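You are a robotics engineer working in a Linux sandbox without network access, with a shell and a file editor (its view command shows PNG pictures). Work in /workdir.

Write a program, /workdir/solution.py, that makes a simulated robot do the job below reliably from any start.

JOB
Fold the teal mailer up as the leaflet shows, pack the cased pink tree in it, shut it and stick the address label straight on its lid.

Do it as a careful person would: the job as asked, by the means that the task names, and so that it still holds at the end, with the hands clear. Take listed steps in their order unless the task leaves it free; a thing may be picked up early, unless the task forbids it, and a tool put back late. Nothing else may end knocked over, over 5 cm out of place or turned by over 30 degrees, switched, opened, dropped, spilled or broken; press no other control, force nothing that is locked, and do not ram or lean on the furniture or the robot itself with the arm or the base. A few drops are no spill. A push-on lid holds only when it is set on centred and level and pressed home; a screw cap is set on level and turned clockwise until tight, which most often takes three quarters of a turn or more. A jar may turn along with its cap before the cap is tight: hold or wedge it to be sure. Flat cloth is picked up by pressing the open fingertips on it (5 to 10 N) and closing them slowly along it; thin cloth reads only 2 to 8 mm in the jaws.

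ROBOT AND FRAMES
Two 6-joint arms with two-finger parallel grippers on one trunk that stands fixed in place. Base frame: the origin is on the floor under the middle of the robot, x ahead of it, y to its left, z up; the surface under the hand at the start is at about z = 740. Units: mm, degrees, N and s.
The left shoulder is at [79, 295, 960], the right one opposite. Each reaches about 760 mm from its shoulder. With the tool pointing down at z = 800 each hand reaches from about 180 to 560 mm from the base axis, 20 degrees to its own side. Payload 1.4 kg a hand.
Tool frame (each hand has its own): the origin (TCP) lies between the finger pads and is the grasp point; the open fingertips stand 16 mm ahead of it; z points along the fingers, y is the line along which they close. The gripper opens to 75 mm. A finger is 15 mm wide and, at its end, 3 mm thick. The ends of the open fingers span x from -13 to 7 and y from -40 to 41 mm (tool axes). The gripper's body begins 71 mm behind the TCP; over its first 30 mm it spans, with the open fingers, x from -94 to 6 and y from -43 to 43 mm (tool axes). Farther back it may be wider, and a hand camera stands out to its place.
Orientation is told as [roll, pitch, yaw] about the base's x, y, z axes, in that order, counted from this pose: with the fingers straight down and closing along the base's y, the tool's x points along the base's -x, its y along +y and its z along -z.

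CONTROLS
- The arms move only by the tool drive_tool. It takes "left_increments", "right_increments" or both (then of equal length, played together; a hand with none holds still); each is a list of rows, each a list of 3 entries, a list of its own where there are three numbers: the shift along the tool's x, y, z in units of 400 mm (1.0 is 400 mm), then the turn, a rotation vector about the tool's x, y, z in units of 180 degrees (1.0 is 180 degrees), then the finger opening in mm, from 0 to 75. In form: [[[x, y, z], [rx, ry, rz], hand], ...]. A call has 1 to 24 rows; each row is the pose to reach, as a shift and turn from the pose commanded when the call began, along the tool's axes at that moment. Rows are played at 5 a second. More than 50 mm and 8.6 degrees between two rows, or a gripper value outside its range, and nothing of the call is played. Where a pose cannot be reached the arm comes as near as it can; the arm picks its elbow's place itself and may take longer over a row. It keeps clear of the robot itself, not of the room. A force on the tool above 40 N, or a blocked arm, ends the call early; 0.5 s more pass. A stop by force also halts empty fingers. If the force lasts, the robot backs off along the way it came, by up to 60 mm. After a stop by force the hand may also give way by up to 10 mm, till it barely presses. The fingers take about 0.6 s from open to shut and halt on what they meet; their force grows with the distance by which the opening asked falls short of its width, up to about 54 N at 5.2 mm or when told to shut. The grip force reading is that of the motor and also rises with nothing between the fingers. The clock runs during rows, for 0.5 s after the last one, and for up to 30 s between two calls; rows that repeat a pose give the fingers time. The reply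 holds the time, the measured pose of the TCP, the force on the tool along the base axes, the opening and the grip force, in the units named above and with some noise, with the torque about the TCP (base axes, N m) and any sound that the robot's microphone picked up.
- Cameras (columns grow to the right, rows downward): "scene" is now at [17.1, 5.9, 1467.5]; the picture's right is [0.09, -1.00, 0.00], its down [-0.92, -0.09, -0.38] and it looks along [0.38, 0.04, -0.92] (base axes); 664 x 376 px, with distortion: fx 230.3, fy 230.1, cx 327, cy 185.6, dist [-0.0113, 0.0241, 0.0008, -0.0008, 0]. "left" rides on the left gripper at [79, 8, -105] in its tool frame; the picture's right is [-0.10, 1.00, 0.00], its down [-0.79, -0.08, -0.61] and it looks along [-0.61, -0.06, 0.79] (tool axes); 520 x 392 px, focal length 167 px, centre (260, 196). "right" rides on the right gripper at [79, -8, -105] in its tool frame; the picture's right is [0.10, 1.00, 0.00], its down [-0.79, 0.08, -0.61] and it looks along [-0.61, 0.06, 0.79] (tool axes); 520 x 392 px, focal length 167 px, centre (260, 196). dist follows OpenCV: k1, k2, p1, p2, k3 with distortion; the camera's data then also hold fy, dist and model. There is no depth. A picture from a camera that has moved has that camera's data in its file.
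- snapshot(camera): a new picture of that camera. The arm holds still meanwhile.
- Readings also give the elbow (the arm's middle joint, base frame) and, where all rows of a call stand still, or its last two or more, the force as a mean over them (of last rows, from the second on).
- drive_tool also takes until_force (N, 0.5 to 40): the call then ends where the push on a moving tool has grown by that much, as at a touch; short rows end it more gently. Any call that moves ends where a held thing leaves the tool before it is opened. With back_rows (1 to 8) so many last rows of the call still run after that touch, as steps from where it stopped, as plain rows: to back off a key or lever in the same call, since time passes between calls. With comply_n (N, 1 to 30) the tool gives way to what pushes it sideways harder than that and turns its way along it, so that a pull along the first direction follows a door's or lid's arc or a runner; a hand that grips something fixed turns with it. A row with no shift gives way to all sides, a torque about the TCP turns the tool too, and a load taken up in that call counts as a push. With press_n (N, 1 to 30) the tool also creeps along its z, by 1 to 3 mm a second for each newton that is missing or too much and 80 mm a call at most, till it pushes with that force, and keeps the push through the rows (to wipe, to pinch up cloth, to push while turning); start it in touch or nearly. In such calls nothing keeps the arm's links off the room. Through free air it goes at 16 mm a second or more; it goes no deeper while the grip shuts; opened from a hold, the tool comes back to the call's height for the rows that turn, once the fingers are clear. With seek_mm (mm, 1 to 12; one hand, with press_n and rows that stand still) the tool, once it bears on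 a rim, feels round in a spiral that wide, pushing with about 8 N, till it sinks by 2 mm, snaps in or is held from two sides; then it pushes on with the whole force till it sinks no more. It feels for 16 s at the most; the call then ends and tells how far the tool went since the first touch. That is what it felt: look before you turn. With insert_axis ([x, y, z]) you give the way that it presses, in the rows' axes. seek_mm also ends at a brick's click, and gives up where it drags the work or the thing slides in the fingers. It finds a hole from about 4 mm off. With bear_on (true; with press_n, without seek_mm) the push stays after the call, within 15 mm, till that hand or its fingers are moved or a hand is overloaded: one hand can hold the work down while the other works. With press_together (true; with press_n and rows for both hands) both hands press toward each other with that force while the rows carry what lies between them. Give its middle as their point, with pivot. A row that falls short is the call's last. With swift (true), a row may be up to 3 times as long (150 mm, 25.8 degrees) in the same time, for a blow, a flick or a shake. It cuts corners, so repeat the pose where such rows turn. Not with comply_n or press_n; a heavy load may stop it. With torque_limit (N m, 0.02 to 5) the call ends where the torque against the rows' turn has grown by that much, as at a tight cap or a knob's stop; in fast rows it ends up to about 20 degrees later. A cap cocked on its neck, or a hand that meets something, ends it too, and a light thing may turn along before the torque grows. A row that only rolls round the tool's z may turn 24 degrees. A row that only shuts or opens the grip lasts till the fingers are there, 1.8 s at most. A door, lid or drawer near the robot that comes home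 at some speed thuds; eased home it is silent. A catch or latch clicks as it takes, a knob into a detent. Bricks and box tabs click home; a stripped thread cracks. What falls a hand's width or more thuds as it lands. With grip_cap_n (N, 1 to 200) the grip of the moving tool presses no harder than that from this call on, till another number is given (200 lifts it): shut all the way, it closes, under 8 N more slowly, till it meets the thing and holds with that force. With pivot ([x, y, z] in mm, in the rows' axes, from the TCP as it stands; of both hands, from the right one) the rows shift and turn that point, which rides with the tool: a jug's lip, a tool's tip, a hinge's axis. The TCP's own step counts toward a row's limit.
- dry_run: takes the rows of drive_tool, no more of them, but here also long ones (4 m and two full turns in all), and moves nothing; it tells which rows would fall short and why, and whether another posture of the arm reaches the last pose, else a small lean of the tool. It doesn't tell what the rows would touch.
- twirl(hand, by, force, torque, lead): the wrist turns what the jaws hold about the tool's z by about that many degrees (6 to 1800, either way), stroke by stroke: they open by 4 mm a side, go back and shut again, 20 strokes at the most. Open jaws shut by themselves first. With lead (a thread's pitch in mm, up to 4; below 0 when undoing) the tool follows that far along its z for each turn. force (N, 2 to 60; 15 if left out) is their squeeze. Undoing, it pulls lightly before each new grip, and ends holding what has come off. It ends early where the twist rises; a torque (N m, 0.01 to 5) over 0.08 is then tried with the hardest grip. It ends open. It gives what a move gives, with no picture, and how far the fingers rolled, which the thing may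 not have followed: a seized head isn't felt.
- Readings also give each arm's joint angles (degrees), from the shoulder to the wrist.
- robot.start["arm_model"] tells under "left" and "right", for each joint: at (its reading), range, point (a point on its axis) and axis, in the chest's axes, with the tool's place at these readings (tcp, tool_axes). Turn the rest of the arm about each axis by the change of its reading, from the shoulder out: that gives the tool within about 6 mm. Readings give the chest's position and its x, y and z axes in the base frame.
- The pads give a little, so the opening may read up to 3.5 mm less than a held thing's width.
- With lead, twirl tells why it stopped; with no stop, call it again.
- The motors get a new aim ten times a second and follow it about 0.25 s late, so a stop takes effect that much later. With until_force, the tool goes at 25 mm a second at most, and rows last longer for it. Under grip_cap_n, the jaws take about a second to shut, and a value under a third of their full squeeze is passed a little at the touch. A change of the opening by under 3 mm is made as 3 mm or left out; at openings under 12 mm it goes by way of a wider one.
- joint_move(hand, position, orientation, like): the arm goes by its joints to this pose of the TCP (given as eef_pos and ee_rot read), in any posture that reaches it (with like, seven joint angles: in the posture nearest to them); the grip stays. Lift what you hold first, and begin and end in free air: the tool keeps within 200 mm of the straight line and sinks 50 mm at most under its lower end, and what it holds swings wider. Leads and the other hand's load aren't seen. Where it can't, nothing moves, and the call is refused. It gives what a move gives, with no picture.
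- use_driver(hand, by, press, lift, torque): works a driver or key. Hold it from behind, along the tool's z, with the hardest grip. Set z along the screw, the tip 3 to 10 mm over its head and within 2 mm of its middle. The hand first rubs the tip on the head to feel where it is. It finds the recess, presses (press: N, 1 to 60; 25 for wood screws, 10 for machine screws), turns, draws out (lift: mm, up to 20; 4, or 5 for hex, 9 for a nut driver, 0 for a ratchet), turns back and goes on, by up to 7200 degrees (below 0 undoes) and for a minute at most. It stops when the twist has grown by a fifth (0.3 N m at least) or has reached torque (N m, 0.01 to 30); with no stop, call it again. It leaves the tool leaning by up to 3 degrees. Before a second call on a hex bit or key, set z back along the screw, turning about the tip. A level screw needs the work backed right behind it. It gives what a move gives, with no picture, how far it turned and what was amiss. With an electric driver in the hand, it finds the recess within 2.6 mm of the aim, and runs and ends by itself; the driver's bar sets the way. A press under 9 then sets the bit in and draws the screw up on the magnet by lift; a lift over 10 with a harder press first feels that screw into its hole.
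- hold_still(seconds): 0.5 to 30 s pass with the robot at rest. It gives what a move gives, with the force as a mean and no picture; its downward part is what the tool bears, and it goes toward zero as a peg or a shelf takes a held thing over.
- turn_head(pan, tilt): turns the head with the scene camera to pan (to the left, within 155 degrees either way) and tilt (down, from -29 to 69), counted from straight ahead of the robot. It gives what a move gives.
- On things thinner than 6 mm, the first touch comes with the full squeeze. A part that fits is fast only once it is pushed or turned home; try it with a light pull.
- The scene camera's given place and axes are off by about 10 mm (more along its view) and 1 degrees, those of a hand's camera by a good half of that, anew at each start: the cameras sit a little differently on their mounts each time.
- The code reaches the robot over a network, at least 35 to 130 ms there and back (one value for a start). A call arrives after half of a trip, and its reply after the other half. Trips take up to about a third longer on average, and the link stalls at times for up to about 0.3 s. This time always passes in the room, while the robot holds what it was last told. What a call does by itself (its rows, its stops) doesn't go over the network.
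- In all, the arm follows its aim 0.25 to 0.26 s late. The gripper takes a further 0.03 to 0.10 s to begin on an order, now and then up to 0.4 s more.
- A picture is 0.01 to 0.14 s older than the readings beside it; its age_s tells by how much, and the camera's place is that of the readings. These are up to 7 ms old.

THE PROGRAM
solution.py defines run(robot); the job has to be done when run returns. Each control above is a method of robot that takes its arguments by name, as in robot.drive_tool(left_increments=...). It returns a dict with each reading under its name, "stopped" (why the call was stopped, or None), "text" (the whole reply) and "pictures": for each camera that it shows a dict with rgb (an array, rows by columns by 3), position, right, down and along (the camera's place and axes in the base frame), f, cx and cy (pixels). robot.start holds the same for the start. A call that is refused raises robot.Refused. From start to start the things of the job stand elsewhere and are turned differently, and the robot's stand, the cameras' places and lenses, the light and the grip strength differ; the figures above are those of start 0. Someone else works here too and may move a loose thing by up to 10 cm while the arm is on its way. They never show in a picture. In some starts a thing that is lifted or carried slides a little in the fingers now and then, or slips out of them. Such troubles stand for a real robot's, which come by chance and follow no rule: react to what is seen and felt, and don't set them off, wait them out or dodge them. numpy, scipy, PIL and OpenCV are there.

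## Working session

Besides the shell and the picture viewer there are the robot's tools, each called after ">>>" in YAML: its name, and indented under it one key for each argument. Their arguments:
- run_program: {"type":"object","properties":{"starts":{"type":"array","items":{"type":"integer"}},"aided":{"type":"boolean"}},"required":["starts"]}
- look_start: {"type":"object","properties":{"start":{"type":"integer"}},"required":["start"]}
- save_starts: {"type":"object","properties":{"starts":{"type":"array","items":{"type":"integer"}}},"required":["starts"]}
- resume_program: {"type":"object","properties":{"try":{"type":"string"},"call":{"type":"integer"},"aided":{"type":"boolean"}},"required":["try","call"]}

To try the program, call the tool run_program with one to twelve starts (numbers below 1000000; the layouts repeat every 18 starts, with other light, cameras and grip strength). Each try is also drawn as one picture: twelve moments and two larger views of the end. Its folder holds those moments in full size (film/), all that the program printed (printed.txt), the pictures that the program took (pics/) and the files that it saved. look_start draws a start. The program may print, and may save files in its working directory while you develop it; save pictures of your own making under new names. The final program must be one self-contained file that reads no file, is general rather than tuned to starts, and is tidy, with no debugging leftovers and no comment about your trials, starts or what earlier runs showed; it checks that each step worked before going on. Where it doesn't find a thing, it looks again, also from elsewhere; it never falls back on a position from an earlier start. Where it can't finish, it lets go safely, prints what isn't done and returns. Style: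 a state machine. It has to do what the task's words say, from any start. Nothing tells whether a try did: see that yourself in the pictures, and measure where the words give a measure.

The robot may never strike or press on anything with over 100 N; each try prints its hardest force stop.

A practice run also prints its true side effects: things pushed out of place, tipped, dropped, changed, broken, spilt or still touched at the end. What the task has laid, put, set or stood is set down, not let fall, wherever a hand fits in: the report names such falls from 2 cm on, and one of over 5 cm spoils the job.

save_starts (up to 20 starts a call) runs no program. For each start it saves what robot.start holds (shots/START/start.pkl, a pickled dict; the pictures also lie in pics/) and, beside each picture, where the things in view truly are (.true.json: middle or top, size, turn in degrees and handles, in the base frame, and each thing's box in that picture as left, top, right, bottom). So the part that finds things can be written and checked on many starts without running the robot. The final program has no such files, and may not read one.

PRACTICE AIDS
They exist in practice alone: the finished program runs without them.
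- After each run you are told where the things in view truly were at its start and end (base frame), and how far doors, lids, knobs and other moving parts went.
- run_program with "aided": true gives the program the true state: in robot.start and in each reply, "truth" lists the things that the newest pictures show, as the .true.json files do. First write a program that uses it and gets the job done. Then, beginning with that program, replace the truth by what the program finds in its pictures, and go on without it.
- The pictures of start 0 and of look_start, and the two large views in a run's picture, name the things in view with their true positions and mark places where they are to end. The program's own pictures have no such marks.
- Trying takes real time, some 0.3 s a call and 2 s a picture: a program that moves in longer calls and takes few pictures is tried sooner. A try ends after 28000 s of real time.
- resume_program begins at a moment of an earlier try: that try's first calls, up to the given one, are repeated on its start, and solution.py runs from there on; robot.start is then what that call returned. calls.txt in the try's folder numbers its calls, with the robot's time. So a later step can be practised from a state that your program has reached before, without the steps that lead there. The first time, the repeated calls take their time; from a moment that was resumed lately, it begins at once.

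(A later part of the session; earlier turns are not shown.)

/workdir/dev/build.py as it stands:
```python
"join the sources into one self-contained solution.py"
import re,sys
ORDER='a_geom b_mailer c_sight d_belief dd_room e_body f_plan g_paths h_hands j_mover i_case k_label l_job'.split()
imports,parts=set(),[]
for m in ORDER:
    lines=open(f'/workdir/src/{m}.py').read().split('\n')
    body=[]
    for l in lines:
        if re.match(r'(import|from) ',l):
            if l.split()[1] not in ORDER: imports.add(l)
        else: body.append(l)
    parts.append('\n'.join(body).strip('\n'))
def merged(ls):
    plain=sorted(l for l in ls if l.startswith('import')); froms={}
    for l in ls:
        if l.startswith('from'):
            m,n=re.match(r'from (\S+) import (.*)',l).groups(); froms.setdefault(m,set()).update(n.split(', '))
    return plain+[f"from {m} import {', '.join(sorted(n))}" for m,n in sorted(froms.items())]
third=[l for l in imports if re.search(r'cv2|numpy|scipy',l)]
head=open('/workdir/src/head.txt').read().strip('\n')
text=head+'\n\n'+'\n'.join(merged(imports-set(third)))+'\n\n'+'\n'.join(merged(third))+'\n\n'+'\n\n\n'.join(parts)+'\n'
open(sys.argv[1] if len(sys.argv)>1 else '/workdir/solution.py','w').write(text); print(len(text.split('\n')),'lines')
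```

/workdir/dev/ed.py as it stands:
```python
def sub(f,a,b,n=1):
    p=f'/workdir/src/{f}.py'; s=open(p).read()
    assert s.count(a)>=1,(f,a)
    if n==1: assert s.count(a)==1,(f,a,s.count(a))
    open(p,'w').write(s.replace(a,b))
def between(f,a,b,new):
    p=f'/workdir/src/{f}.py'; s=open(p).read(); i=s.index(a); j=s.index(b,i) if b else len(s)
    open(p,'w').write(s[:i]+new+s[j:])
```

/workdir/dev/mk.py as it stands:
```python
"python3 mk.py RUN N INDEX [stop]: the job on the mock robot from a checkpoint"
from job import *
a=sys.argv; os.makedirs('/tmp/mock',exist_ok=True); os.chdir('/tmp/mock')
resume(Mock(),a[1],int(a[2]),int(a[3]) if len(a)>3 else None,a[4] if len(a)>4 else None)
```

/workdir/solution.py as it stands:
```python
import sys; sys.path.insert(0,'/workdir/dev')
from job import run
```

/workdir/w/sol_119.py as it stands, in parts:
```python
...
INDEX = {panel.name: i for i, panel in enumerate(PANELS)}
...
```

```bash
cd /workdir/dev; export OMP_NUM_THREADS=1 OPENBLAS_NUM_THREADS=1; python3 -c "
from ed import *
sub('g_paths',\"folds[INDEX['back']] < 74 else\",\"folds[INDEX['back']] < 81 else\")"; timeout 100 python3 mk.py 118_start150 513 14 'crease the top of the right side' 2>&1 | cut -c1-160; cd ..; rm -rf w/src_119; cp -r src w/src_119; python3 dev/build.py w/sol_119.py
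```

```text
  spot [ 460. -120.  -10.] 2s
  advance 524 5 True [ 460. -120.  -10.] 0s
  use ll 7 [[0, -40, -42], [0, -40, 0]] hold left back ear 26 -1 at [ 460. -120.  -10.] 4s
513-591 [14] close the left side: True | front ?/89 back ?/86 Lfear ?/90 Lbear ?/90 Louter ?/90 Ltop ?/80 Linner ?/100 Rfear ?/82 Rbear ?/81 Rinner ?/27 | est 4
591-591 [15] press the left side home: True |  | est 459 -120 -10 0s 165M
halt 591
2974 lines
```

>>> run_program:
  starts: [199,201,204,206]
  aided: false

```text
start 199: the program ran to its end; ended at 1945 s after 1081 calls; force stops 2, the hardest at 52 N; side effects: none; picture: runs/119_start199/film.png
truly, at the start (base frame, mm): teal mailer middle [480.0, 21.0, 741.0], turned -140.0 degrees; cased pink tree middle [381.0, 323.0, 760.0], turned 133.0 degrees; teal mailer inside top [483.0, 18.0, 743.0], turned -140.0 degrees; address label middle [351.0, -277.0, 815.0], turned -95.0 degrees; teal mailer right inner wall middle [341.0, -96.0, 741.0], turned to 0.0 degrees (shut 90.0, open 0.0); teal mailer right wall top middle [365.0, -76.0, 741.0], turned to 0.0 degrees (shut 90.0, open 0.0); orange carnelian tree middle [321.0, 485.0, 772.0], turned -90.0 degrees; teal mailer right outer wall middle [390.0, -55.0, 741.0], turned to -0.0 degrees (shut 90.0, open 0.0); label feeder middle [391.0, -281.0, 777.0], turned -95.0 degrees; yellow citrine tree middle [356.0, 425.0, 772.0], turned -90.0 degrees; teal mailer right back ear middle [451.0, -117.0, 741.0], turned to 0.0 degrees (shut 90.0, open 0.0); teal mailer right front ear middle [339.0, 16.0, 741.0], turned to -0.0 degrees (shut 90.0, open 0.0); purple amethyst tree middle [401.0, 485.0, 772.0], turned -90.0 degrees; blue sodalite tree middle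 [436.0, 425.0, 772.0], turned -90.0 degrees; stepped side middle [433.0, 551.0, 850.0], turned -90.0 degrees; teal mailer right lid wing middle [518.0, -177.0, 741.0], turned to 0.0 degrees (shut 90.0, open 0.0)
truly, at the end (base frame, mm): address label middle [421.0, -77.0, 799.0], turned -60.0 degrees; yellow citrine tree middle [356.0, 425.0, 772.0], turned -90.0 degrees; orange carnelian tree middle [321.0, 485.0, 772.0], turned -90.0 degrees; purple amethyst tree middle [401.0, 485.0, 772.0], turned -90.0 degrees; blue sodalite tree middle [436.0, 425.0, 772.0], turned -90.0 degrees; stepped side middle [433.0, 551.0, 850.0], turned -90.0 degrees; label feeder middle [391.0, -281.0, 777.0], turned -95.0 degrees; green aventurine tree middle [486.0, 485.0, 772.0], turned -90.0 degrees; stepped side middle [433.0, 599.0, 850.0], turned -90.0 degrees; red garnet tree middle [521.0, 425.0, 772.0], turned -90.0 degrees; slotted block middle [433.0, 575.0, 750.0], turned -90.0 degrees; teal mailer right wall top middle [450.0, -138.0, 800.0], turned to 80.7 degrees (shut 90.0, open 0.0); teal mailer right outer wall middle [452.0, -141.0, 771.0], turned to 89.6 degrees (shut 90.0, open 0.0); teal mailer right inner wall middle [448.0, -135.0, 772.0], turned to 98.5 degrees (shut 90.0, open 0.0); teal mailer front wall middle [357.0, -93.0, 770.0], turned to 90.5 degrees (shut 90.0, open 0.0); teal mailer tuck flap middle [362.0, -90.0, 769.0], turned to 81.2 degrees (shut 90.0, open 0.0)
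truly, parts that move: teal mailer right inner wall turns from 90 (shut) to 0 (open) degrees: 0 at the start, 0 to 112.6 on the way, 98.5 at the end; teal mailer right wall top turns from 90 (shut) to 0 (open) degrees: 0 at the start, 0 to 94.3 on the way, 80.7 at the end; teal mailer right outer wall turns from 90 (shut) to 0 (open) degrees: -0 at the start, -0.7 to 90.5 on the way, 89.6 at the end; teal mailer right back ear turns from 90 (shut) to 0 (open) degrees: 0 at the start, 0 to 132.9 on the way, 89.5 at the end; teal mailer right front ear turns from 90 (shut) to 0 (open) degrees: -0 at the start, -13.2 to 132.3 on the way, 89.5 at the end; teal mailer right lid wing turns from 90 (shut) to 0 (open) degrees: 0 at the start, 0 to 155 on the way, 89 at the end; teal mailer left front ear turns from 90 (shut) to 0 (open) degrees: -0 at the start, -13.2 to 140.6 on the way, 89.5 at the end; teal mailer front wall turns from 90 (shut) to 0 (open) degrees: 0 at the start, 0 to 142.6 on the way, 90.5 at the end
0 144s 456M
close the right side: a move ended early: out of reach
  STOP 748 stopped in row 1 (right hand): the force on the tool passed its limit at 52 N (the readings are from after the stop); the commanded pose is now the measured one
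  use lr 16 [[-90, -4, 0], [-90, -4, 0]] at [376. 215.  19.] 0s
  !! 760 heard: click, click
753-765 [18] press the right side home: True | Rfear ?/90 Rbear ?/90 Router ?/90 Rtop ?/80 Rinner ?/100 | est 376 214 19 22s 456M
765-767 [19] pack the tree: TROUBLE |  | est 376 214 19 4s 456M
pack the tree: there is no place where the hands can do it
770-772 [19] pack the tree: TROUBLE |  | est 375 214 19 14s 456M
pack the tree: there is no place where the hands can do it
775-777 [19] pack the tree: TROUBLE |  | est 376 214 19 2s 456M
pack the tree: there is no place where the hands can do it
  case to [508. 280.  90.] None
  spot [340. -60.  20.] 9s
  advance 821 10 True [340. -60.  20.] 30s
  use ll 3 [[-90, -10, 0], [-90, -10, 0]] at [342. -61.  20.] 44s
  STOP 837 stopped in row 5 (left hand): the held thing left the tool; the commanded pose is now the measured one
780-837 [19] pack the tree: TROUBLE |  | est 342 -61 20 104s 456M
pack the tree: a move ended early: stopped in row 5 (left hand): the held thing left the tool; the commanded pose is now the measured one
  use ll 3 [[-90, -10, 0], [-90, -10, 0]] at [342. -61.  20.] 0s
  case to [342. -61. 110.] None
841-864 [19] pack the tree: True |  | est 342 -61 20 29s 456M
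  use rr 0 [[30, -20, 0], [30, -20, 0]] hold lid 34 5 at [342. -61.  20.] 2s
864-902 [20] bend the tuck flap: True | tuck ?/63 | est 340 -62 19 88s 456M
  use ll 3 [[30, 40, -50], [30, -10, -60]] hold tuck 30 3 at [340. -62.  19.] 1s
902-938 [21] bend the left wing: True | Lwing ?/89 | est 338 -60 19 96s 456M
  use rr 0 [[-60, 40, 50], [-60, 20, 50]] hold tuck 30 7 at [338. -60.  19.] 1s
938-974 [22] bend the right wing: True | Rwing ?/89 | est 337 -59 19 93s 456M
  spot [400. -60.  30.] 4s
  advance 991 4 True [400. -60.  30.] 33s
974-995 [23] line the mailer up: True |  | est 401 -61 30 48s 456M
  use ll 15 [[-90, -40, -25], [-90, -40, 2]] at [401. -61.  30.] 0s
995-1024 [24] shut the lid: True | back ?/90 lid ?/91 tuck ?/89 | est 402 -62 30 65s 456M
1024-1035 [25] take the label: True |  | est 402 -62 30 32s 456M
1035-1055 [26] lay the label on the lid: True |  | est 403 -61 30 69s 456M
1055-1081 [27] press the label down: True |  | est 402 -61 30 31s 456M
The mailer is folded, packed, shut and labelled.

start 201: the program ran to its end; ended at 1852 s after 1060 calls; force stops 1, the hardest at 44 N; side effects: none; picture: runs/119_start201/film.png
truly, at the start (base frame, mm): teal mailer middle [270.0, 54.0, 741.0], turned -103.0 degrees; cased pink tree middle [506.0, 261.0, 760.0], turned -71.0 degrees; teal mailer inside top [274.0, 53.0, 743.0], turned -103.0 degrees; address label middle [443.0, -250.0, 815.0], turned -97.0 degrees; orange carnelian tree middle [271.0, 485.0, 772.0], turned -90.0 degrees; yellow citrine tree middle [306.0, 425.0, 772.0], turned -90.0 degrees; purple amethyst tree middle [351.0, 485.0, 772.0], turned -90.0 degrees; stepped side middle [383.0, 551.0, 850.0], turned -90.0 degrees; blue sodalite tree middle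 [386.0, 425.0, 772.0], turned -90.0 degrees; stepped side middle [383.0, 599.0, 850.0], turned -90.0 degrees; green aventurine tree middle [436.0, 485.0, 772.0], turned -90.0 degrees; slotted block middle [384.0, 575.0, 750.0], turned -90.0 degrees; red garnet tree middle [471.0, 425.0, 772.0], turned -90.0 degrees; label feeder middle [483.0, -256.0, 777.0], turned -97.0 degrees; teal mailer left inner wall middle [310.0, 231.0, 741.0], turned to 0.0 degrees (shut 90.0, open 0.0); walnut stand base middle [383.0, 750.0, 749.0], turned -90.0 degrees
truly, at the end (base frame, mm): address label middle [409.0, 42.0, 799.0], turned -61.0 degrees; yellow citrine tree middle [306.0, 425.0, 772.0], turned -90.0 degrees; purple amethyst tree middle [351.0, 485.0, 772.0], turned -90.0 degrees; orange carnelian tree middle [271.0, 485.0, 772.0], turned -90.0 degrees; blue sodalite tree middle [386.0, 425.0, 772.0], turned -90.0 degrees; stepped side middle [383.0, 551.0, 850.0], turned -90.0 degrees; green aventurine tree middle [436.0, 485.0, 772.0], turned -90.0 degrees; stepped side middle [383.0, 599.0, 850.0], turned -90.0 degrees; red garnet tree middle [471.0, 425.0, 772.0], turned -90.0 degrees; slotted block middle [384.0, 575.0, 750.0], turned -90.0 degrees; label feeder middle [483.0, -256.0, 777.0], turned -97.0 degrees; teal mailer left wall top middle [356.0, 131.0, 800.0], turned to 79.6 degrees (shut 90.0, open 0.0); teal mailer left outer wall middle [355.0, 134.0, 771.0], turned to 89.6 degrees (shut 90.0, open 0.0); teal mailer left lid wing middle [366.0, 128.0, 776.0], turned to 89.0 degrees (shut 90.0, open 0.0); teal mailer left inner wall middle [358.0, 128.0, 772.0], turned to 99.6 degrees (shut 90.0, open 0.0); walnut stand base middle [383.0, 750.0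, 749.0], turned -90.0 degrees
truly, parts that move: teal mailer left inner wall turns from 90 (shut) to 0 (open) degrees: 0 at the start, 0 to 115.2 on the way, 99.6 at the end; teal mailer left back ear turns from 90 (shut) to 0 (open) degrees: 0 at the start, -0.6 to 130.7 on the way, 89.5 at the end; teal mailer left wall top turns from 90 (shut) to 0 (open) degrees: 0 at the start, 0 to 91 on the way, 79.6 at the end; teal mailer left outer wall turns from 90 (shut) to 0 (open) degrees: -0 at the start, -1 to 90.5 on the way, 89.6 at the end; teal mailer left lid wing turns from 90 (shut) to 0 (open) degrees: 0 at the start, -2.9 to 148.1 on the way, 89 at the end; teal mailer left front ear turns from 90 (shut) to 0 (open) degrees: -0 at the start, -13.9 to 135.6 on the way, 89.5 at the end; teal mailer right lid wing turns from 90 (shut) to 0 (open) degrees: 0 at the start, 0 to 149 on the way, 89 at the end; teal mailer back wall turns from 90 (shut) to 0 (open) degrees: -0 at the start, -0 to 90.4 on the way, 84.6 at the end
 heard: click, click
  !! 724 right hand out of reach, approached as far as the arm can: row 4 (row 4: the arm would meet the other arm; short by 4.0 mm and 2.0 degrees)
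686-724 [17] close the right side: TROUBLE | Rfear ?/91 | est 360 223 19 142s 470M
close the right side: a move ended early: out of reach
  STOP 730 stopped in row 1 (right hand): the force on the tool passed its limit at 44 N (the readings are from after the stop); the commanded pose is now the measured one
736-736 [18] press the right side home: True | Rbear ?/90 Router ?/90 Rtop ?/80 Rinner ?/100 | est 358 217 18 0s 470M
736-738 [19] pack the tree: TROUBLE |  | est 358 217 18 8s 470M
pack the tree: there is no place where the hands can do it
741-743 [19] pack the tree: TROUBLE |  | est 358 217 18 14s 470M
pack the tree: there is no place where the hands can do it
746-748 [19] pack the tree: TROUBLE |  | est 358 217 18 3s 470M
pack the tree: there is no place where the hands can do it
751-753 [19] pack the tree: TROUBLE |  | est 358 217 18 14s 470M
pack the tree: there is no place where the hands can do it
  spot [480. 300. -60.] 4s
   fit 761 left 0.50 118
  advance 775 9 True [480. 300. -60.] 45s
  spot [340.  60.  30.] 3s
  advance 792 12 False [385. 140. -10.] 33s
  advance 810 6 True [340.  60.  30.] 22s
  use ll 4 [[-90, -10, 0], [-90, -10, 0]] at [340.  61.  30.] 121s
  case to [340.  61. 120.] None
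756-840 [19] pack the tree: True | front ?/89 | est 340 61 30 157s 470M
  use rr -0 [[45, -30, 0], [45, -30, 0]] hold lid 34 5 at [340.  61.  30.] 2s
840-878 [20] bend the tuck flap: True | tuck ?/62 | est 338 61 29 80s 470M
  use ll 3 [[45, 40, -30], [45, -10, -50]] hold tuck 30 11 at [338.  61.  29.] 1s
878-914 [21] bend the left wing: True | Lwing ?/89 | est 340 60 30 79s 470M
  use rr 0 [[-75, 50, 40], [-75, 30, 50]] hold tuck 30 6 at [340.  60.  30.] 1s
914-952 [22] bend the right wing: True | Rwing ?/89 | est 339 60 30 95s 470M
  spot [400.  60.  30.] 5s
  advance 967 3 True [400.  60.  30.] 31s
952-971 [23] line the mailer up: True |  | est 404 55 30 41s 470M
  use ll 18 [[-90, -40, -24], [-90, -40, 2]] at [404.  55.  30.] 0s
   fit 996 left 0.05 7
971-1003 [24] shut the lid: True | lid ?/90 tuck ?/89 | est 403 56 30 68s 470M
1003-1015 [25] take the label: True |  | est 403 56 30 19s 470M
1015-1036 [26] lay the label on the lid: True |  | est 404 56 30 59s 470M
1036-1060 [27] press the label down: True |  | est 402 57 29 35s 470M
The mailer is folded, packed, shut and labelled.

start 204: the program ran to its end; ended at 1410 s after 743 calls; force stops 0; side effects: post box on the floor; post tree on the floor; post box left dust is still touched; picture: runs/119_start204/film.png
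truly, at the start (base frame, mm): teal mailer middle [447.0, -77.0, 741.0], turned -94.0 degrees; cased pink tree middle [443.0, 235.0, 760.0], turned 163.0 degrees; teal mailer inside top [451.0, -77.0, 743.0], turned -94.0 degrees; address label middle [593.0, -402.0, 815.0], turned -106.0 degrees; teal mailer left front ear middle [369.0, 40.0, 741.0], turned to -0.0 degrees (shut 90.0, open 0.0); teal mailer front wall middle [360.0, -70.0, 741.0], turned to 0.0 degrees (shut 90.0, open 0.0); teal mailer left wall top middle [458.0, 73.0, 741.0], turned to 0.0 degrees (shut 90.0, open 0.0); teal mailer left outer wall middle [456.0, 40.0, 741.0], turned to -0.0 degrees (shut 90.0, open 0.0); teal mailer left inner wall middle [461.0, 104.0, 741.0], turned to 0.0 degrees (shut 90.0, open 0.0); teal mailer right front ear middle [352.0, -181.0, 741.0], turned to -0.0 degrees (shut 90.0, open 0.0); teal mailer left back ear middle [542.0, 27.0, 741.0], turned to 0.0 degrees (shut 90.0, open 0.0); yellow citrine tree middle [456.0, 325.0, 772.0], turned -90.0 degrees; teal mailer right inner wall middle [434.0, -258.0, 741.0], turned to 0.0 degrees (shut 90.0, open 0.0); teal mailer back wall middle [535.0, -83.0, 741.0], turned to -0.0 degrees (shut 90.0, open 0.0); teal mailer right wall top middle [436.0, -226.0, 741.0], turned to 0.0 degrees (shut 90.0, open 0.0); orange carnelian tree middle [421.0, 385.0, 772.0], turned -90.0 degrees
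truly, at the end (base frame, mm): teal mailer middle [268.0, -149.0, 73.0], turned 12.0 degrees; teal mailer inside top [267.0, -145.0, 71.0], turned 12.0 degrees; address label middle [593.0, -402.0, 815.0], turned -106.0 degrees; orange carnelian tree middle [421.0, 385.0, 772.0], turned -90.0 degrees; yellow citrine tree middle [456.0, 325.0, 772.0], turned -90.0 degrees; purple amethyst tree middle [501.0, 385.0, 772.0], turned -90.0 degrees; stepped side middle [533.0, 451.0, 850.0], turned -90.0 degrees; stepped side middle [533.0, 499.0, 850.0], turned -90.0 degrees; blue sodalite tree middle [536.0, 325.0, 772.0], turned -90.0 degrees; slotted block middle [534.0, 475.0, 750.0], turned -90.0 degrees; green aventurine tree middle [586.0, 385.0, 772.0], turned -90.0 degrees; label feeder middle [631.0, -412.0, 777.0], turned -106.0 degrees; red garnet tree middle [621.0, 325.0, 772.0], turned -90.0 degrees; walnut stand base middle [533.0, 650.0, 749.0], turned -90.0 degrees
truly, parts that move: teal mailer left front ear turns from 90 (shut) to 0 (open) degrees: -0 at the start, -13.4 to 133.3 on the way, 89.5 at the end; teal mailer front wall turns from 90 (shut) to 0 (open) degrees: 0 at the start, 0 to 142.7 on the way, 90 at the end; teal mailer left wall top turns from 90 (shut) to 0 (open) degrees: 0 at the start, -0.3 to 102.4 on the way, 80.4 at the end; teal mailer left outer wall turns from 90 (shut) to 0 (open) degrees: -0 at the start, -1.5 to 90.5 on the way, 89.6 at the end; teal mailer left inner wall turns from 90 (shut) to 0 (open) degrees: 0 at the start, -0.1 to 113.9 on the way, 98.8 at the end; teal mailer right front ear turns from 90 (shut) to 0 (open) degrees: -0 at the start, -13.4 to 138.2 on the way, 89.5 at the end; teal mailer left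 back ear turns from 90 (shut) to 0 (open) degrees: 0 at the start, 0 to 133.3 on the way, 89.5 at the end; teal mailer right inner wall turns from 90 (shut) to 0 (open) degrees: 0 at the start, 0 to 115.7 on the way, 99.2 at the end
 it
   fit 710 scene left right 0.01 7
   fit 710 scene left right 0.02 9
710-710 [20] bend the tuck flap: TROUBLE |  | est 150 -130 136 4s 471M
bend the tuck flap: there is no place where the hands can do it
   fit 713 scene left right 0.05 23
   fit 713 scene left right 0.02 10
713-713 [20] bend the tuck flap: TROUBLE |  | est 150 -85 136 2s 471M
bend the tuck flap: there is no place where the hands can do it
   fit 716 scene left right 0.03 11
   fit 716 scene left right 0.02 10
716-716 [20] bend the tuck flap: TROUBLE |  | est 150 -80 138 2s 471M
bend the tuck flap: there is no place where the hands can do it
   fit 719 scene left right 0.01 4
   fit 719 scene left right 0.02 10
719-719 [20] bend the tuck flap: TROUBLE |  | est 150 -80 138 2s 471M
bend the tuck flap: there is no place where the hands can do it
   fit 722 scene left right 0.02 9
   fit 722 scene left right 0.02 9
722-722 [20] bend the tuck flap: TROUBLE |  | est 150 -80 138 2s 471M
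bend the tuck flap: there is no place where the hands can do it
   fit 725 scene left right 0.02 7
   fit 725 scene left right 0.02 7
725-725 [20] bend the tuck flap: TROUBLE |  | est 150 -80 138 2s 471M
bend the tuck flap: there is no place where the hands can do it
   fit 728 scene left right 0.02 9
   fit 728 scene left right 0.02 9
728-728 [20] bend the tuck flap: TROUBLE |  | est 150 -80 138 2s 471M
bend the tuck flap: there is no place where the hands can do it
   fit 731 scene left right 0.02 7
   fit 731 scene left right 0.02 8
731-731 [20] bend the tuck flap: TROUBLE |  | est 150 -80 138 2s 471M
bend the tuck flap: there is no place where the hands can do it
   fit 734 scene left right 0.08 27
   fit 734 scene left right 0.08 26
734-734 [20] bend the tuck flap: TROUBLE |  | est 150 -80 138 3s 471M
bend the tuck flap: there is no place where the hands can do it
   fit 737 scene left right 0.08 29
   fit 737 scene left right 0.08 28
737-737 [20] bend the tuck flap: TROUBLE |  | est 150 -80 138 2s 471M
bend the tuck flap: there is no place where the hands can do it
   fit 740 scene left right 0.07 32
   fit 740 scene left right 0.06 31
740-740 [20] bend the tuck flap: TROUBLE |  | est 150 -80 138 2s 471M
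bend the tuck flap: there is no place where the hands can do it
   fit 743 scene left right 0.07 25
   fit 743 scene left right 0.08 27
Not done: bend the tuck flap; bend the left wing; bend the right wing; line the mailer up; shut the lid; take the label; lay the label on the lid; press the label down

start 206: the program ran to its end; ended at 2573 s after 1377 calls; force stops 0; side effects: none; picture: runs/119_start206/film.png
truly, at the start (base frame, mm): teal mailer middle [401.0, 14.0, 741.0], turned -96.0 degrees; cased pink tree middle [578.0, 191.0, 760.0], turned 142.0 degrees; teal mailer inside top [405.0, 14.0, 743.0], turned -96.0 degrees; address label middle [566.0, -280.0, 815.0], turned -73.0 degrees; orange carnelian tree middle [371.0, 485.0, 772.0], turned -90.0 degrees; yellow citrine tree middle [406.0, 425.0, 772.0], turned -90.0 degrees; purple amethyst tree middle [451.0, 485.0, 772.0], turned -90.0 degrees; blue sodalite tree middle [486.0, 425.0, 772.0], turned -90.0 degrees; stepped side middle [483.0, 551.0, 850.0], turned -90.0 degrees; stepped side middle [483.0, 599.0, 850.0], turned -90.0 degrees; new roller middle [531.0, -750.0, 766.0], turned -90.0 degrees; green aventurine tree middle [536.0, 485.0, 772.0], turned -90.0 degrees; slotted block middle [484.0, 575.0, 750.0], turned -90.0 degrees; roller cradle middle [531.0, -745.0, 752.0], turned -90.0 degrees; red garnet tree middle [571.0, 425.0, 772.0], turned -90.0 degrees; teal mailer left inner wall middle [421.0, 195.0, 741.0], turned to 0.0 degrees (shut 90.0, open 0.0)
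truly, at the end (base frame, mm): teal mailer middle [716.0, 171.0, 741.0], turned -72.0 degrees; cased pink tree middle [688.0, 162.0, 763.0], turned 107.0 degrees; teal mailer inside top [720.0, 172.0, 743.0], turned -72.0 degrees; address label middle [566.0, -280.0, 815.0], turned -73.0 degrees; orange carnelian tree middle [371.0, 485.0, 772.0], turned -90.0 degrees; yellow citrine tree middle [406.0, 425.0, 772.0], turned -90.0 degrees; purple amethyst tree middle [451.0, 485.0, 772.0], turned -90.0 degrees; blue sodalite tree middle [486.0, 425.0, 772.0], turned -90.0 degrees; stepped side middle [483.0, 551.0, 850.0], turned -90.0 degrees; green aventurine tree middle [536.0, 485.0, 772.0], turned -90.0 degrees; stepped side middle [483.0, 599.0, 850.0], turned -90.0 degrees; slotted block middle [484.0, 575.0, 750.0], turned -90.0 degrees; red garnet tree middle [571.0, 425.0, 772.0], turned -90.0 degrees; label feeder middle [604.0, -269.0, 777.0], turned -73.0 degrees
truly, parts that move: teal mailer left inner wall turns from 90 (shut) to 0 (open) degrees: 0 at the start, 0 to 115.3 on the way, 99.5 at the end; teal mailer left wall top turns from 90 (shut) to 0 (open) degrees: 0 at the start, -0.2 to 102 on the way, 79.7 at the end; teal mailer left outer wall turns from 90 (shut) to 0 (open) degrees: -0 at the start, -0.2 to 90.5 on the way, 89.6 at the end; teal mailer left front ear turns from 90 (shut) to 0 (open) degrees: -0 at the start, -3.1 to 133.6 on the way, 89.5 at the end; teal mailer left back ear turns from 90 (shut) to 0 (open) degrees: 0 at the start, -0.9 to 135.9 on the way, 89.5 at the end; teal mailer right inner wall turns from 90 (shut) to 0 (open) degrees: 0 at the start, 0 to 113.7 on the way, 99.5 at the end; teal mailer right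 wall top turns from 90 (shut) to 0 (open) degrees: 0 at the start, 0 to 96.5 on the way, 79.7 at the end; teal mailer right outer wall turns from 90 (shut) to 0 (open) degrees: -0 at the start, -0.1 to 90.5 on the way, 89.6 at the end
59 121
1213-1243 [24] shut the lid: False | lid ?/44 tuck ?/59 Rwing ?/92 | est 699 177 21 78s 479M
  use ll 3 [[75, 30, -50], [90, 40, -50]] hold tuck 30 1 at [699. 177.  21.] 1s
   fit 1246 right 0.37 77
   fit 1257 left 0.56 137
   fit 1280 scene left right 0.59 334
1243-1280 [21] bend the left wing: True | lid ?/59 tuck ?/2 | est 722 168 18 104s 479M
1280-1280 [22] bend the right wing: TROUBLE |  | est 722 168 18 2s 479M
bend the right wing: there is no place where the hands can do it
   fit 1283 scene left right 0.57 325
  spot [520. 160.  20.] 9s
1283-1283 [23] line the mailer up: TROUBLE |  | est 724 167 18 10s 479M
line the mailer up: no hand can move the mailer
   fit 1286 scene left right 0.56 318
  spot [520. 160.  20.] 9s
1286-1286 [23] line the mailer up: TROUBLE |  | est 724 167 18 10s 479M
line the mailer up: no hand can move the mailer
   fit 1289 scene left right 0.57 320
  spot [520. 160.  20.] 9s
1289-1289 [23] line the mailer up: TROUBLE |  | est 723 167 18 10s 479M
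line the mailer up: no hand can move the mailer
   fit 1292 scene left right 0.59 321
1292-1297 [25] take the label: TROUBLE | lid ?/88 | est 722 166 18 8s 479M
take the label: no hand can bring the label
1300-1304 [25] take the label: TROUBLE |  | est 721 166 18 6s 479M
take the label: no hand can bring the label
1307-1311 [25] take the label: TROUBLE |  | est 721 166 18 6s 479M
take the label: no hand can bring the label
1314-1318 [25] take the label: TROUBLE |  | est 721 166 18 6s 479M
take the label: no hand can bring the label
1321-1325 [25] take the label: TROUBLE |  | est 721 166 18 6s 479M
take the label: no hand can bring the label
1328-1332 [25] take the label: TROUBLE |  | est 721 166 18 6s 479M
take the label: no hand can bring the label
1335-1339 [25] take the label: TROUBLE |  | est 721 166 18 6s 479M
take the label: no hand can bring the label
1342-1346 [25] take the label: TROUBLE |  | est 721 166 18 6s 479M
take the label: no hand can bring the label
1349-1353 [25] take the label: TROUBLE |  | est 722 166 18 6s 479M
take the label: no hand can bring the label
1356-1360 [25] take the label: TROUBLE |  | est 721 166 18 6s 479M
take the label: no hand can bring the label
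1363-1367 [25] take the label: TROUBLE |  | est 721 166 18 6s 479M
take the label: no hand can bring the label
1370-1374 [25] take the label: TROUBLE |  | est 722 166 18 5s 479M
take the label: no hand can bring the label
Not done: take the label; lay the label on the lid; press the label down
```

```bash
cd /workdir; python3 dev/build.py; for s in 204 206; do echo "== $s"; grep -v "   fit 7[1-4]\|there is no place\|no hand can bring" runs/119_start$s/printed.txt | awk '/\[13\] crease the top/{p=1} p' | cut -c1-190 | head -$([ $s = 204 ] && echo 42 || echo 75); done
```

```text
2974 lines
== 204
448-490 [13] crease the top of the left side: True | front ?/85 Louter ?/23 Ltop ?/26 Linner ?/52 | est 385 -20 -1 150s 471M
  use ll 3 [[0, -30, -42], [0, -30, 0]] hold left back ear 26 -0 at [385. -20.  -1.] 0s
  STOP 521 stopped in row 3 (left hand): the held thing left the tool; the commanded pose is now the measured one
  STOP 524 stopped in row 3 (left hand): the held thing left the tool; the commanded pose is now the measured one
  !! 547 heard: click, click
490-559 [14] close the left side: True | front ?/89 back ?/87 lid ?/6 Lfear ?/90 Lbear ?/90 Louter ?/89 Ltop ?/80 Linner ?/100 Rfear ?/72 Rbear ?/97 Router ?/-3 Rinner ?/28 Rwing ?/5 | est 3
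559-559 [15] press the left side home: True |  | est 369 -6 -1 0s 471M
  spot [420.  40.  10.] 6s
  advance 574 4 True [420.  40.  10.] 33s
  use rr 2 [[0, -28, 58], [0, -28, -2]] hold front 26 4 at [421.  43.  10.] 48s
559-617 [16] crease the top of the right side: True | lid ?/-1 Rfear ?/85 Rbear ?/89 Router ?/30 Rtop ?/67 Rinner ?/3 | est 423 42 8 217s 471M
  use rr 10 [[0, -40, 42], [0, -40, 0]] hold front 26 4 at [423.  42.   8.] 0s
  !! 656 heard: click, click
617-668 [17] close the right side: True | Rfear ?/89 Router ?/89 Rtop ?/80 Rinner ?/100 | est 420 36 7 168s 471M
668-668 [18] press the right side home: True |  | est 420 36 7 0s 471M
  spot [360. -40.  10.] 7s
  advance 684 4 True [360. -40.  10.] 32s
  use ll 3 [[-90, 0, 0], [-90, 0, 0]] at [361. -38.  10.] 44s
  STOP 695 stopped in row 22 (left hand): the held thing left the tool; the commanded pose is now the measured one
  !! 696 heard: thud, thud, thud, thud
668-701 [19] pack the tree: TROUBLE |  | est 361 -38 10 78s 471M
pack the tree: a move ended early: stopped in row 22 (left hand): the held thing left the tool; the commanded pose is now the measured one
   fit 705 scene left right 0.00 0
   fit 705 scene left right 0.01 7
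705-707 [19] pack the tree: True |  | est 150 -95 72 9s 471M
707-707 [20] bend the tuck flap: TROUBLE |  | est 150 -95 72 4s 471M
710-710 [20] bend the tuck flap: TROUBLE |  | est 150 -130 136 4s 471M
713-713 [20] bend the tuck flap: TROUBLE |  | est 150 -85 136 2s 471M
716-716 [20] bend the tuck flap: TROUBLE |  | est 150 -80 138 2s 471M
719-719 [20] bend the tuck flap: TROUBLE |  | est 150 -80 138 2s 471M
722-722 [20] bend the tuck flap: TROUBLE |  | est 150 -80 138 2s 471M
725-725 [20] bend the tuck flap: TROUBLE |  | est 150 -80 138 2s 471M
728-728 [20] bend the tuck flap: TROUBLE |  | est 150 -80 138 2s 471M
731-731 [20] bend the tuck flap: TROUBLE |  | est 150 -80 138 2s 471M
734-734 [20] bend the tuck flap: TROUBLE |  | est 150 -80 138 3s 471M
737-737 [20] bend the tuck flap: TROUBLE |  | est 150 -80 138 2s 471M
740-740 [20] bend the tuck flap: TROUBLE |  | est 150 -80 138 2s 471M
Not done: bend the tuck flap; bend the left wing; bend the right wing; line the mailer up; shut the lid; take the label; lay the label on the lid; press the label down
== 206
473-517 [13] crease the top of the left side: True | tuck ?/1 Lfear ?/80 Louter ?/23 Ltop ?/67 Linner ?/10 Rwing ?/1 | est 442 -160 -30 161s 473M
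  use ll 9 [[0, -40, -42], [0, -40, 0]] hold left back ear 26 4 at [ 442. -160.  -30.] 0s
  STOP 554 stopped in row 1 (left hand): the held thing left the tool; the commanded pose is now the measured one
  !! 578 heard: click, click
517-590 [14] close the left side: True | front ?/87 back ?/86 lid ?/6 Lfear ?/90 Lbear ?/89 Louter ?/90 Ltop ?/80 Linner ?/100 Rbear ?/93 | est 433 -156 -27 216s 473M
590-590 [15] press the left side home: True |  | est 433 -156 -27 0s 473M
  spot [440. -60.   0.] 6s
  advance 604 5 True [440. -60.   0.] 36s
  use rr 2 [[0, -28, 58], [0, -28, -2]] hold front 26 4 at [443. -57.   0.] 51s
590-651 [16] crease the top of the right side: True | lid ?/-1 Rfear ?/83 Rbear ?/99 Router ?/20 Rtop ?/67 Rinner ?/18 | est 438 -60 -0 223s 473M
  use rr 8 [[0, -40, 42], [0, -40, 0]] hold front 26 3 at [438. -60.  -0.] 0s
  !! 691 heard: click, click
651-703 [17] close the right side: True | Rfear ?/89 Rbear ?/90 Router ?/90 Rtop ?/80 Rinner ?/100 | est 433 -65 -1 182s 473M
703-703 [18] press the right side home: True |  | est 433 -65 -1 0s 473M
  spot [ 340. -100.   30.] 6s
  advance 720 5 True [ 340. -100.   30.] 37s
  use ll 4 [[-90, -30, 0], [-90, -30, 0]] at [341. -99.  30.] 50s
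  case to [341. -99. 120.] None
703-747 [19] pack the tree: True |  | est 341 -99 30 94s 473M
  use rr 0 [[30, -20, 0], [30, -20, 0]] hold lid 34 5 at [341. -99.  30.] 3s
   fit 750 left 0.60 94
747-786 [20] bend the tuck flap: True | tuck ?/66 Lwing ?/4 | est 334 -100 29 106s 473M
  use ll 3 [[15, 30, -50], [15, -20, -60]] hold tuck 30 4 at [ 334. -100.   29.] 1s
786-822 [21] bend the left wing: True | Lwing ?/88 | est 336 -100 29 76s 473M
  use rr 0 [[-90, 50, 20], [-105, 40, 20]] hold tuck 30 2 at [ 336. -100.   29.] 1s
822-860 [22] bend the right wing: True | Rwing ?/89 | est 334 -98 28 82s 473M
  spot [ 400. -100.   50.] 4s
  advance 876 4 True [ 400. -100.   50.] 40s
860-880 [23] line the mailer up: True | tuck ?/69 | est 401 -101 50 54s 473M
  use ll 16 [[-90, -40, -24], [-90, -40, 2]] at [ 401. -101.   50.] 0s
880-911 [24] shut the lid: False | lid ?/59 tuck ?/52 | est 405 -100 50 87s 473M
911-911 [21] bend the left wing: TROUBLE |  | est 405 -100 50 2s 473M
914-914 [22] bend the right wing: TROUBLE | tuck ?/71 Lwing ?/101 Rwing ?/92 | est 406 -100 50 2s 473M
  use rr 15 [[-90, -3, 37], [-90, -3, 5]] at [ 406. -101.   50.] 0s
   fit 940 right 0.15 31
   fit 944 scene left right 0.36 360
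917-947 [24] shut the lid: False | back ?/92 lid ?/50 tuck ?/67 Lwing ?/106 | est 439 -66 49 94s 479M
947-947 [21] bend the left wing: TROUBLE |  | est 439 -66 49 2s 479M
950-950 [22] bend the right wing: TROUBLE |  | est 438 -65 49 2s 479M
  use rr 12 [[-90, -3, 32], [-90, -3, 8]] at [439. -66.  50.] 0s
   fit 978 right 0.16 50
   fit 982 scene left right 0.16 147
953-985 [24] shut the lid: False | Lwing ?/114 | est 468 -36 49 90s 479M
985-985 [21] bend the left wing: TROUBLE |  | est 468 -36 49 2s 479M
988-988 [22] bend the right wing: TROUBLE |  | est 468 -36 49 2s 479M
  use rr 13 [[-90, -3, 31], [-90, -3, 7]] at [468. -36.  49.] 0s
   fit 1014 right 0.11 26
   fit 1018 scene left right 0.19 157
991-1021 [24] shut the lid: False |  | est 498 -4 48 71s 479M
1021-1021 [21] bend the left wing: TROUBLE |  | est 498 -4 48 3s 479M
1024-1024 [22] bend the right wing: TROUBLE |  | est 497 -4 48 2s 479M
  use rr 13 [[-90, -3, 30], [-90, -3, 7]] at [498.  -4.  48.] 0s
   fit 1049 right 0.15 48
   fit 1053 scene left right 0.15 123
1027-1056 [24] shut the lid: False | lid ?/47 tuck ?/63 | est 528 28 47 80s 479M
1056-1056 [21] bend the left wing: TROUBLE |  | est 528 28 47 3s 479M
1059-1059 [22] bend the right wing: TROUBLE |  | est 528 28 47 3s 479M
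  use rr 12 [[-90, -3, 30], [-90, -3, 8]] at [528.  28.  46.] 0s
   fit 1087 right 0.13 39
   fit 1091 scene left right 0.25 132
1062-1094 [24] shut the lid: False | Lwing ?/106 | est 558 59 46 87s 479M
1094-1094 [21] bend the left wing: TROUBLE |  | est 558 59 46 2s 479M
1097-1097 [22] bend the right wing: TROUBLE |  | est 558 59 46 2s 479M
  use rr 5 [[90, -3, -31], [90, -3, -8]] at [558.  59.  46.] 0s
   fit 1125 right 0.00 0
   fit 1129 scene left right 0.26 197
1100-1132 [24] shut the lid: False | tuck ?/51 Lwing ?/122 | est 591 90 45 80s 479M
  spot [520.  40. -40.] 1s
1132-1132 [21] bend the left wing: TROUBLE |  | est 591 90 45 3s 479M
bend the left wing: no hand can move the mailer
1135-1135 [22] bend the right wing: TROUBLE |  | est 591 90 45 3s 479M
  use ll 11 [[-90, -28, 31], [-90, -28, 9]] at [591.  90.  45.] 0s
   fit 1141 left 0.58 183
   fit 1163 left 0.09 23
   fit 1167 scene left right 0.05 26
```

```bash
cd /workdir; python3 dev/t92.py '119_*' | cut -c1-200; for s in 199 201 204 206; do grep -h "TROUBLE\|False" -A1 runs/119_start$s/printed.txt | grep -v "^ \|^--\|\[2[0-9]\]\|\[19\]\|^pack\|^bend the tuck\|^take the\|^line" | cut -c1-150; echo; done; cat src/i_case.py | sed -n 40,133p
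```

```text
119_199 L pre ? ? ? : 11.3/-4 10.5/-7 10.5/-7 9.0/-18 12.9/-20 12.1/1 | | 10.1/-11 9.8/-15 9.8/-15 9.0/-26 14.0/-28 13.3/1 | | 10.1/-8 9.8/-14 10.5/-13 9.4/-26 12.9/-28 10.9/2 | | : post ? ? ? True
119_199 R pre ? ? : 11.3/-3 10.5/-5 10.5/-5 9.0/-16 9.8/0 : post  TROUBLE
     press True
119_201 L pre ? ? ? : 10.6/0 9.9/-4 10.6/-5 9.0/-14 13.1/-15 12.5/1 | | : post ? ? ? True
119_201 R pre ? ? ? : 11.2/-1 10.2/-3 10.6/-3 9.3/-15 12.8/0 : post  TROUBLE
119_204 L pre ? ? ? : 11.3/-3 10.1/-9 10.1/-9 9.0/-18 14.7/-19 14.5/0 | | 10.1/-5 10.3/-12 10.3/-12 9.0/-23 16.2/-24 15.5/1 | | 10.3/-4 9.9/-13 9.9/-13 8.8/-23 14.1/-24 13.7/0 | | : post ? ? ? True
119_204 R pre ? ? : 11.1/-1 9.9/-3 9.9/-3 8.6/-13 13.7/-15 13.4/0 | | : post ? ? ? True
119_206 L pre ? ? ? : 11.2/-4 9.8/-8 9.8/-8 9.1/-17 12.6/-18 11.9/-1 | | 9.8/-10 9.8/-18 9.8/-18 9.1/-27 12.9/-29 12.2/-1 | | 10.8/-10 9.4/-18 9.4/-18 9.1/-27 11.5/-29 10.1/0 | | : post ? ? ? True
119_206 R pre ? ? ? : 11.2/-0 10.1/-3 10.1/-3 8.8/-13 13.6/-14 13.6/-0 | | : post ? ? ? True
43-46 [2] make room: TROUBLE |  | est 472 24 -50 10s 387M
make room: a move ended early: stopped in row 7 (left hand): the force on the tool passed its limit at 42 N (the readings are from after the stop); th
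216-254 [5] crease the front wall: False | front ?/16 | est 383 63 19 95s 456M
703-742 [17] close the right side: TROUBLE |  | est 380 220 20 144s 456M
close the right side: a move ended early: out of reach

153-189 [5] crease the front wall: False | front ?/24 | est 366 103 10 89s 456M
371-376 [10] fold in the left front ear: TROUBLE |  | est 391 -3 53 15s 470M
fold in the left front ear: no free way for the left hand
383-389 [10] fold in the left front ear: TROUBLE |  | est 390 -3 53 15s 470M
fold in the left front ear: no free way for the left hand
686-724 [17] close the right side: TROUBLE | Rfear ?/91 | est 360 223 19 142s 470M
close the right side: a move ended early: out of reach

114-180 [5] crease the front wall: False | front ?/25 | est 444 -140 39 181s 471M

122-159 [5] crease the front wall: False | front ?/19 | est 404 9 -6 91s 414M
193-211 [6] raise the front wall: False | front ?/65 | est 411 17 -5 67s 414M
352-357 [10] fold in the left front ear: TROUBLE |  | est 464 -20 51 16s 473M
fold in the left front ear: no free way for the left hand
bend the left wing: there is no place where the hands can do it
bend the right wing: there is no place where the hands can do it
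bend the left wing: there is no place where the hands can do it
bend the right wing: there is no place where the hands can do it
bend the left wing: there is no place where the hands can do it
bend the right wing: there is no place where the hands can do it
bend the left wing: there is no place where the hands can do it
bend the right wing: there is no place where the hands can do it
bend the left wing: there is no place where the hands can do it
bend the right wing: there is no place where the hands can do it
bend the left wing: there is no place where the hands can do it
bend the right wing: there is no place where the hands can do it
bend the left wing: no hand can move the mailer
bend the right wing: there is no place where the hands can do it
bend the right wing: there is no place where the hands can do it
bend the right wing: there is no place where the hands can do it

    def errand(self, name, make, count=None):
        """The best plan to fetch a thing along the path that `make` gives for its pose, or None.
        What stays behind of it is in the way again after `count` stages."""
        box, folds, daring = self.belief.box, self.belief.folds, 3 * len(self.mishaps)
        path = make(folds, inv(box) @ getattr(self.room, name))
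        options = [Option(hand, 'left', path.part(slice(None)), folds) for hand in SIDE]
        for option in options if count else ():
            leaving = Plan(self, option.hand, 'left', path.part(slice(count, None)), box, NOBODY)
            option.path.slack[:, leaving.slacks < -2 - daring] = -99
        with self.room.without(name, daring):
            return self.cast(options, box, -2)

    def deliveries(self, name, make, count, folds):
        """Options for the end of an errand, by those ways on which its first `count` stages can be done."""
        box, options = self.belief.box, []
        with self.room.without(name, 3 * len(self.mishaps)) as pose:
            path = make(folds, inv(box) @ pose)
            for hand in SIDE:
                taking, leaving = path.part(slice(count)), path.part(slice(count, None))
                leaving.slack[:, Plan(self, hand, 'left', taking, box, NOBODY).slacks < -1] = -99
                options.append(Option(hand, 'left', leaving, folds))
        return options

    def case_plan(self, target):
        return self.errand('tree', lambda folds, origin: case_path(folds, origin, inv(self.belief.box) @ target))

    def remoteness(self, places):
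        """How far the case at these poses is from where the work is done."""
        return norm(carry(places, outline(54, 30, 20, 5))[..., :2] - WORK_CENTRE).min(-1)

    def lay_bys(self):
        """Free places for the case that are easy to get at, those farthest from the work first."""
        places = on_table(*grid(np.arange(self.room.edge + 45, 660, 15), np.arange(100, 420, 15), np.arange(0, 180, 15)).T)
        rim = carry(places, np.vstack([outline(54, 30, 20, 5), outline(22, 48, 20, 3)]))
        card = card_distance(self.belief.box @ folded(self.belief.folds), rim).min(0)
        with self.room.without('tree'):
            free = np.minimum(self.room.obstacles(rim), card - 10).min(1)
            overhead = self.room.obstacles(apply(places, (0, 0, 190)))
        order = np.argsort(-np.minimum(self.remoteness(places), 380) - np.minimum(free, 40))
        order = order[(free[order] > 12) & (overhead[order] > 100) & (rim[order, :, 0].min(1) > self.room.edge + 12)]
        holds = places[order, None] @ posed((0, 0, 25), *choices((0, 180), (-30, 0, 30)), at=PAD)
        return places[order[joint_margin(self.belief.joints('left', holds)).max(1) > 8]]

    def set_aside(self, places):
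        """Move the case to one of the first of these places, if a hand can."""
        for place in places[:200:5]:
            if self.case_plan(place):
                self.move_case(place)
                self.review()
                return

    def move_case(self, target):
        """Pick the case up where it is seen to lie, and set it down at a pose."""
        for _ in range(4):
            plan, believed = self.case_plan(target), self.room.tree
            if plan is None:
                raise Trouble('no hand can move the case')
            hand, arm = plan.hand, self.arms[plan.hand]
            self.park(OTHER[hand])
            self.travel(hand, plan.poses[0], 75)
            self.settle(hand, within=3)
            seen = self.see_case(hand, believed)
            if seen is not None and norm(spot(inv(believed) @ seen)) < 20:
                self.room.tree = seen
                break
            self.shunned.append(plan.local[1])
            if not self.seek('tree'):
                raise Trouble('the case is gone')
        else:
            raise Trouble('the case is not where it was')
        grasp, put = self.room.tree @ inv(believed) @ plan.poses[1], plan.poses[2]
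        self.go(hand, [grasp @ shift(0, 0, -45), grasp], pace=12, rest=1)
        self.grip(hand, 0, rest=6, grip_cap_n=18)
        if not 35 < arm.opening < 66:
            raise Trouble('the fingers have missed the case')
        self.room.tree, arm.held = None, np.c_[carry(inv(put) @ target, CASE_BALLS[:, :3]), CASE_BALLS[:, 3]]
        try:
            self.go(hand, shift(0, 0, 20) @ grasp, pace=10)
            self.set_down(hand, put)
        except Trouble:
            if arm.opening > 35:
                self.set_down(hand, grasp)
            raise
        finally:
            arm.held = arm.held[:0]
        self.room.tree = target

    def set_down(self, hand, pose):
        self.travel(hand, shift(0, 0, 20) @ pose)
        self.settle(hand, shift(0, 0, 8) @ pose)
        self.go(hand, pose, force=pressing(2), pace=5, rest=1)
        self.go(hand, self.tool(hand))
        self.grip(hand, 63, rest=3, grip_cap_n=200)
        self.go(hand, shift(0, 0, 75) @ pose)
```

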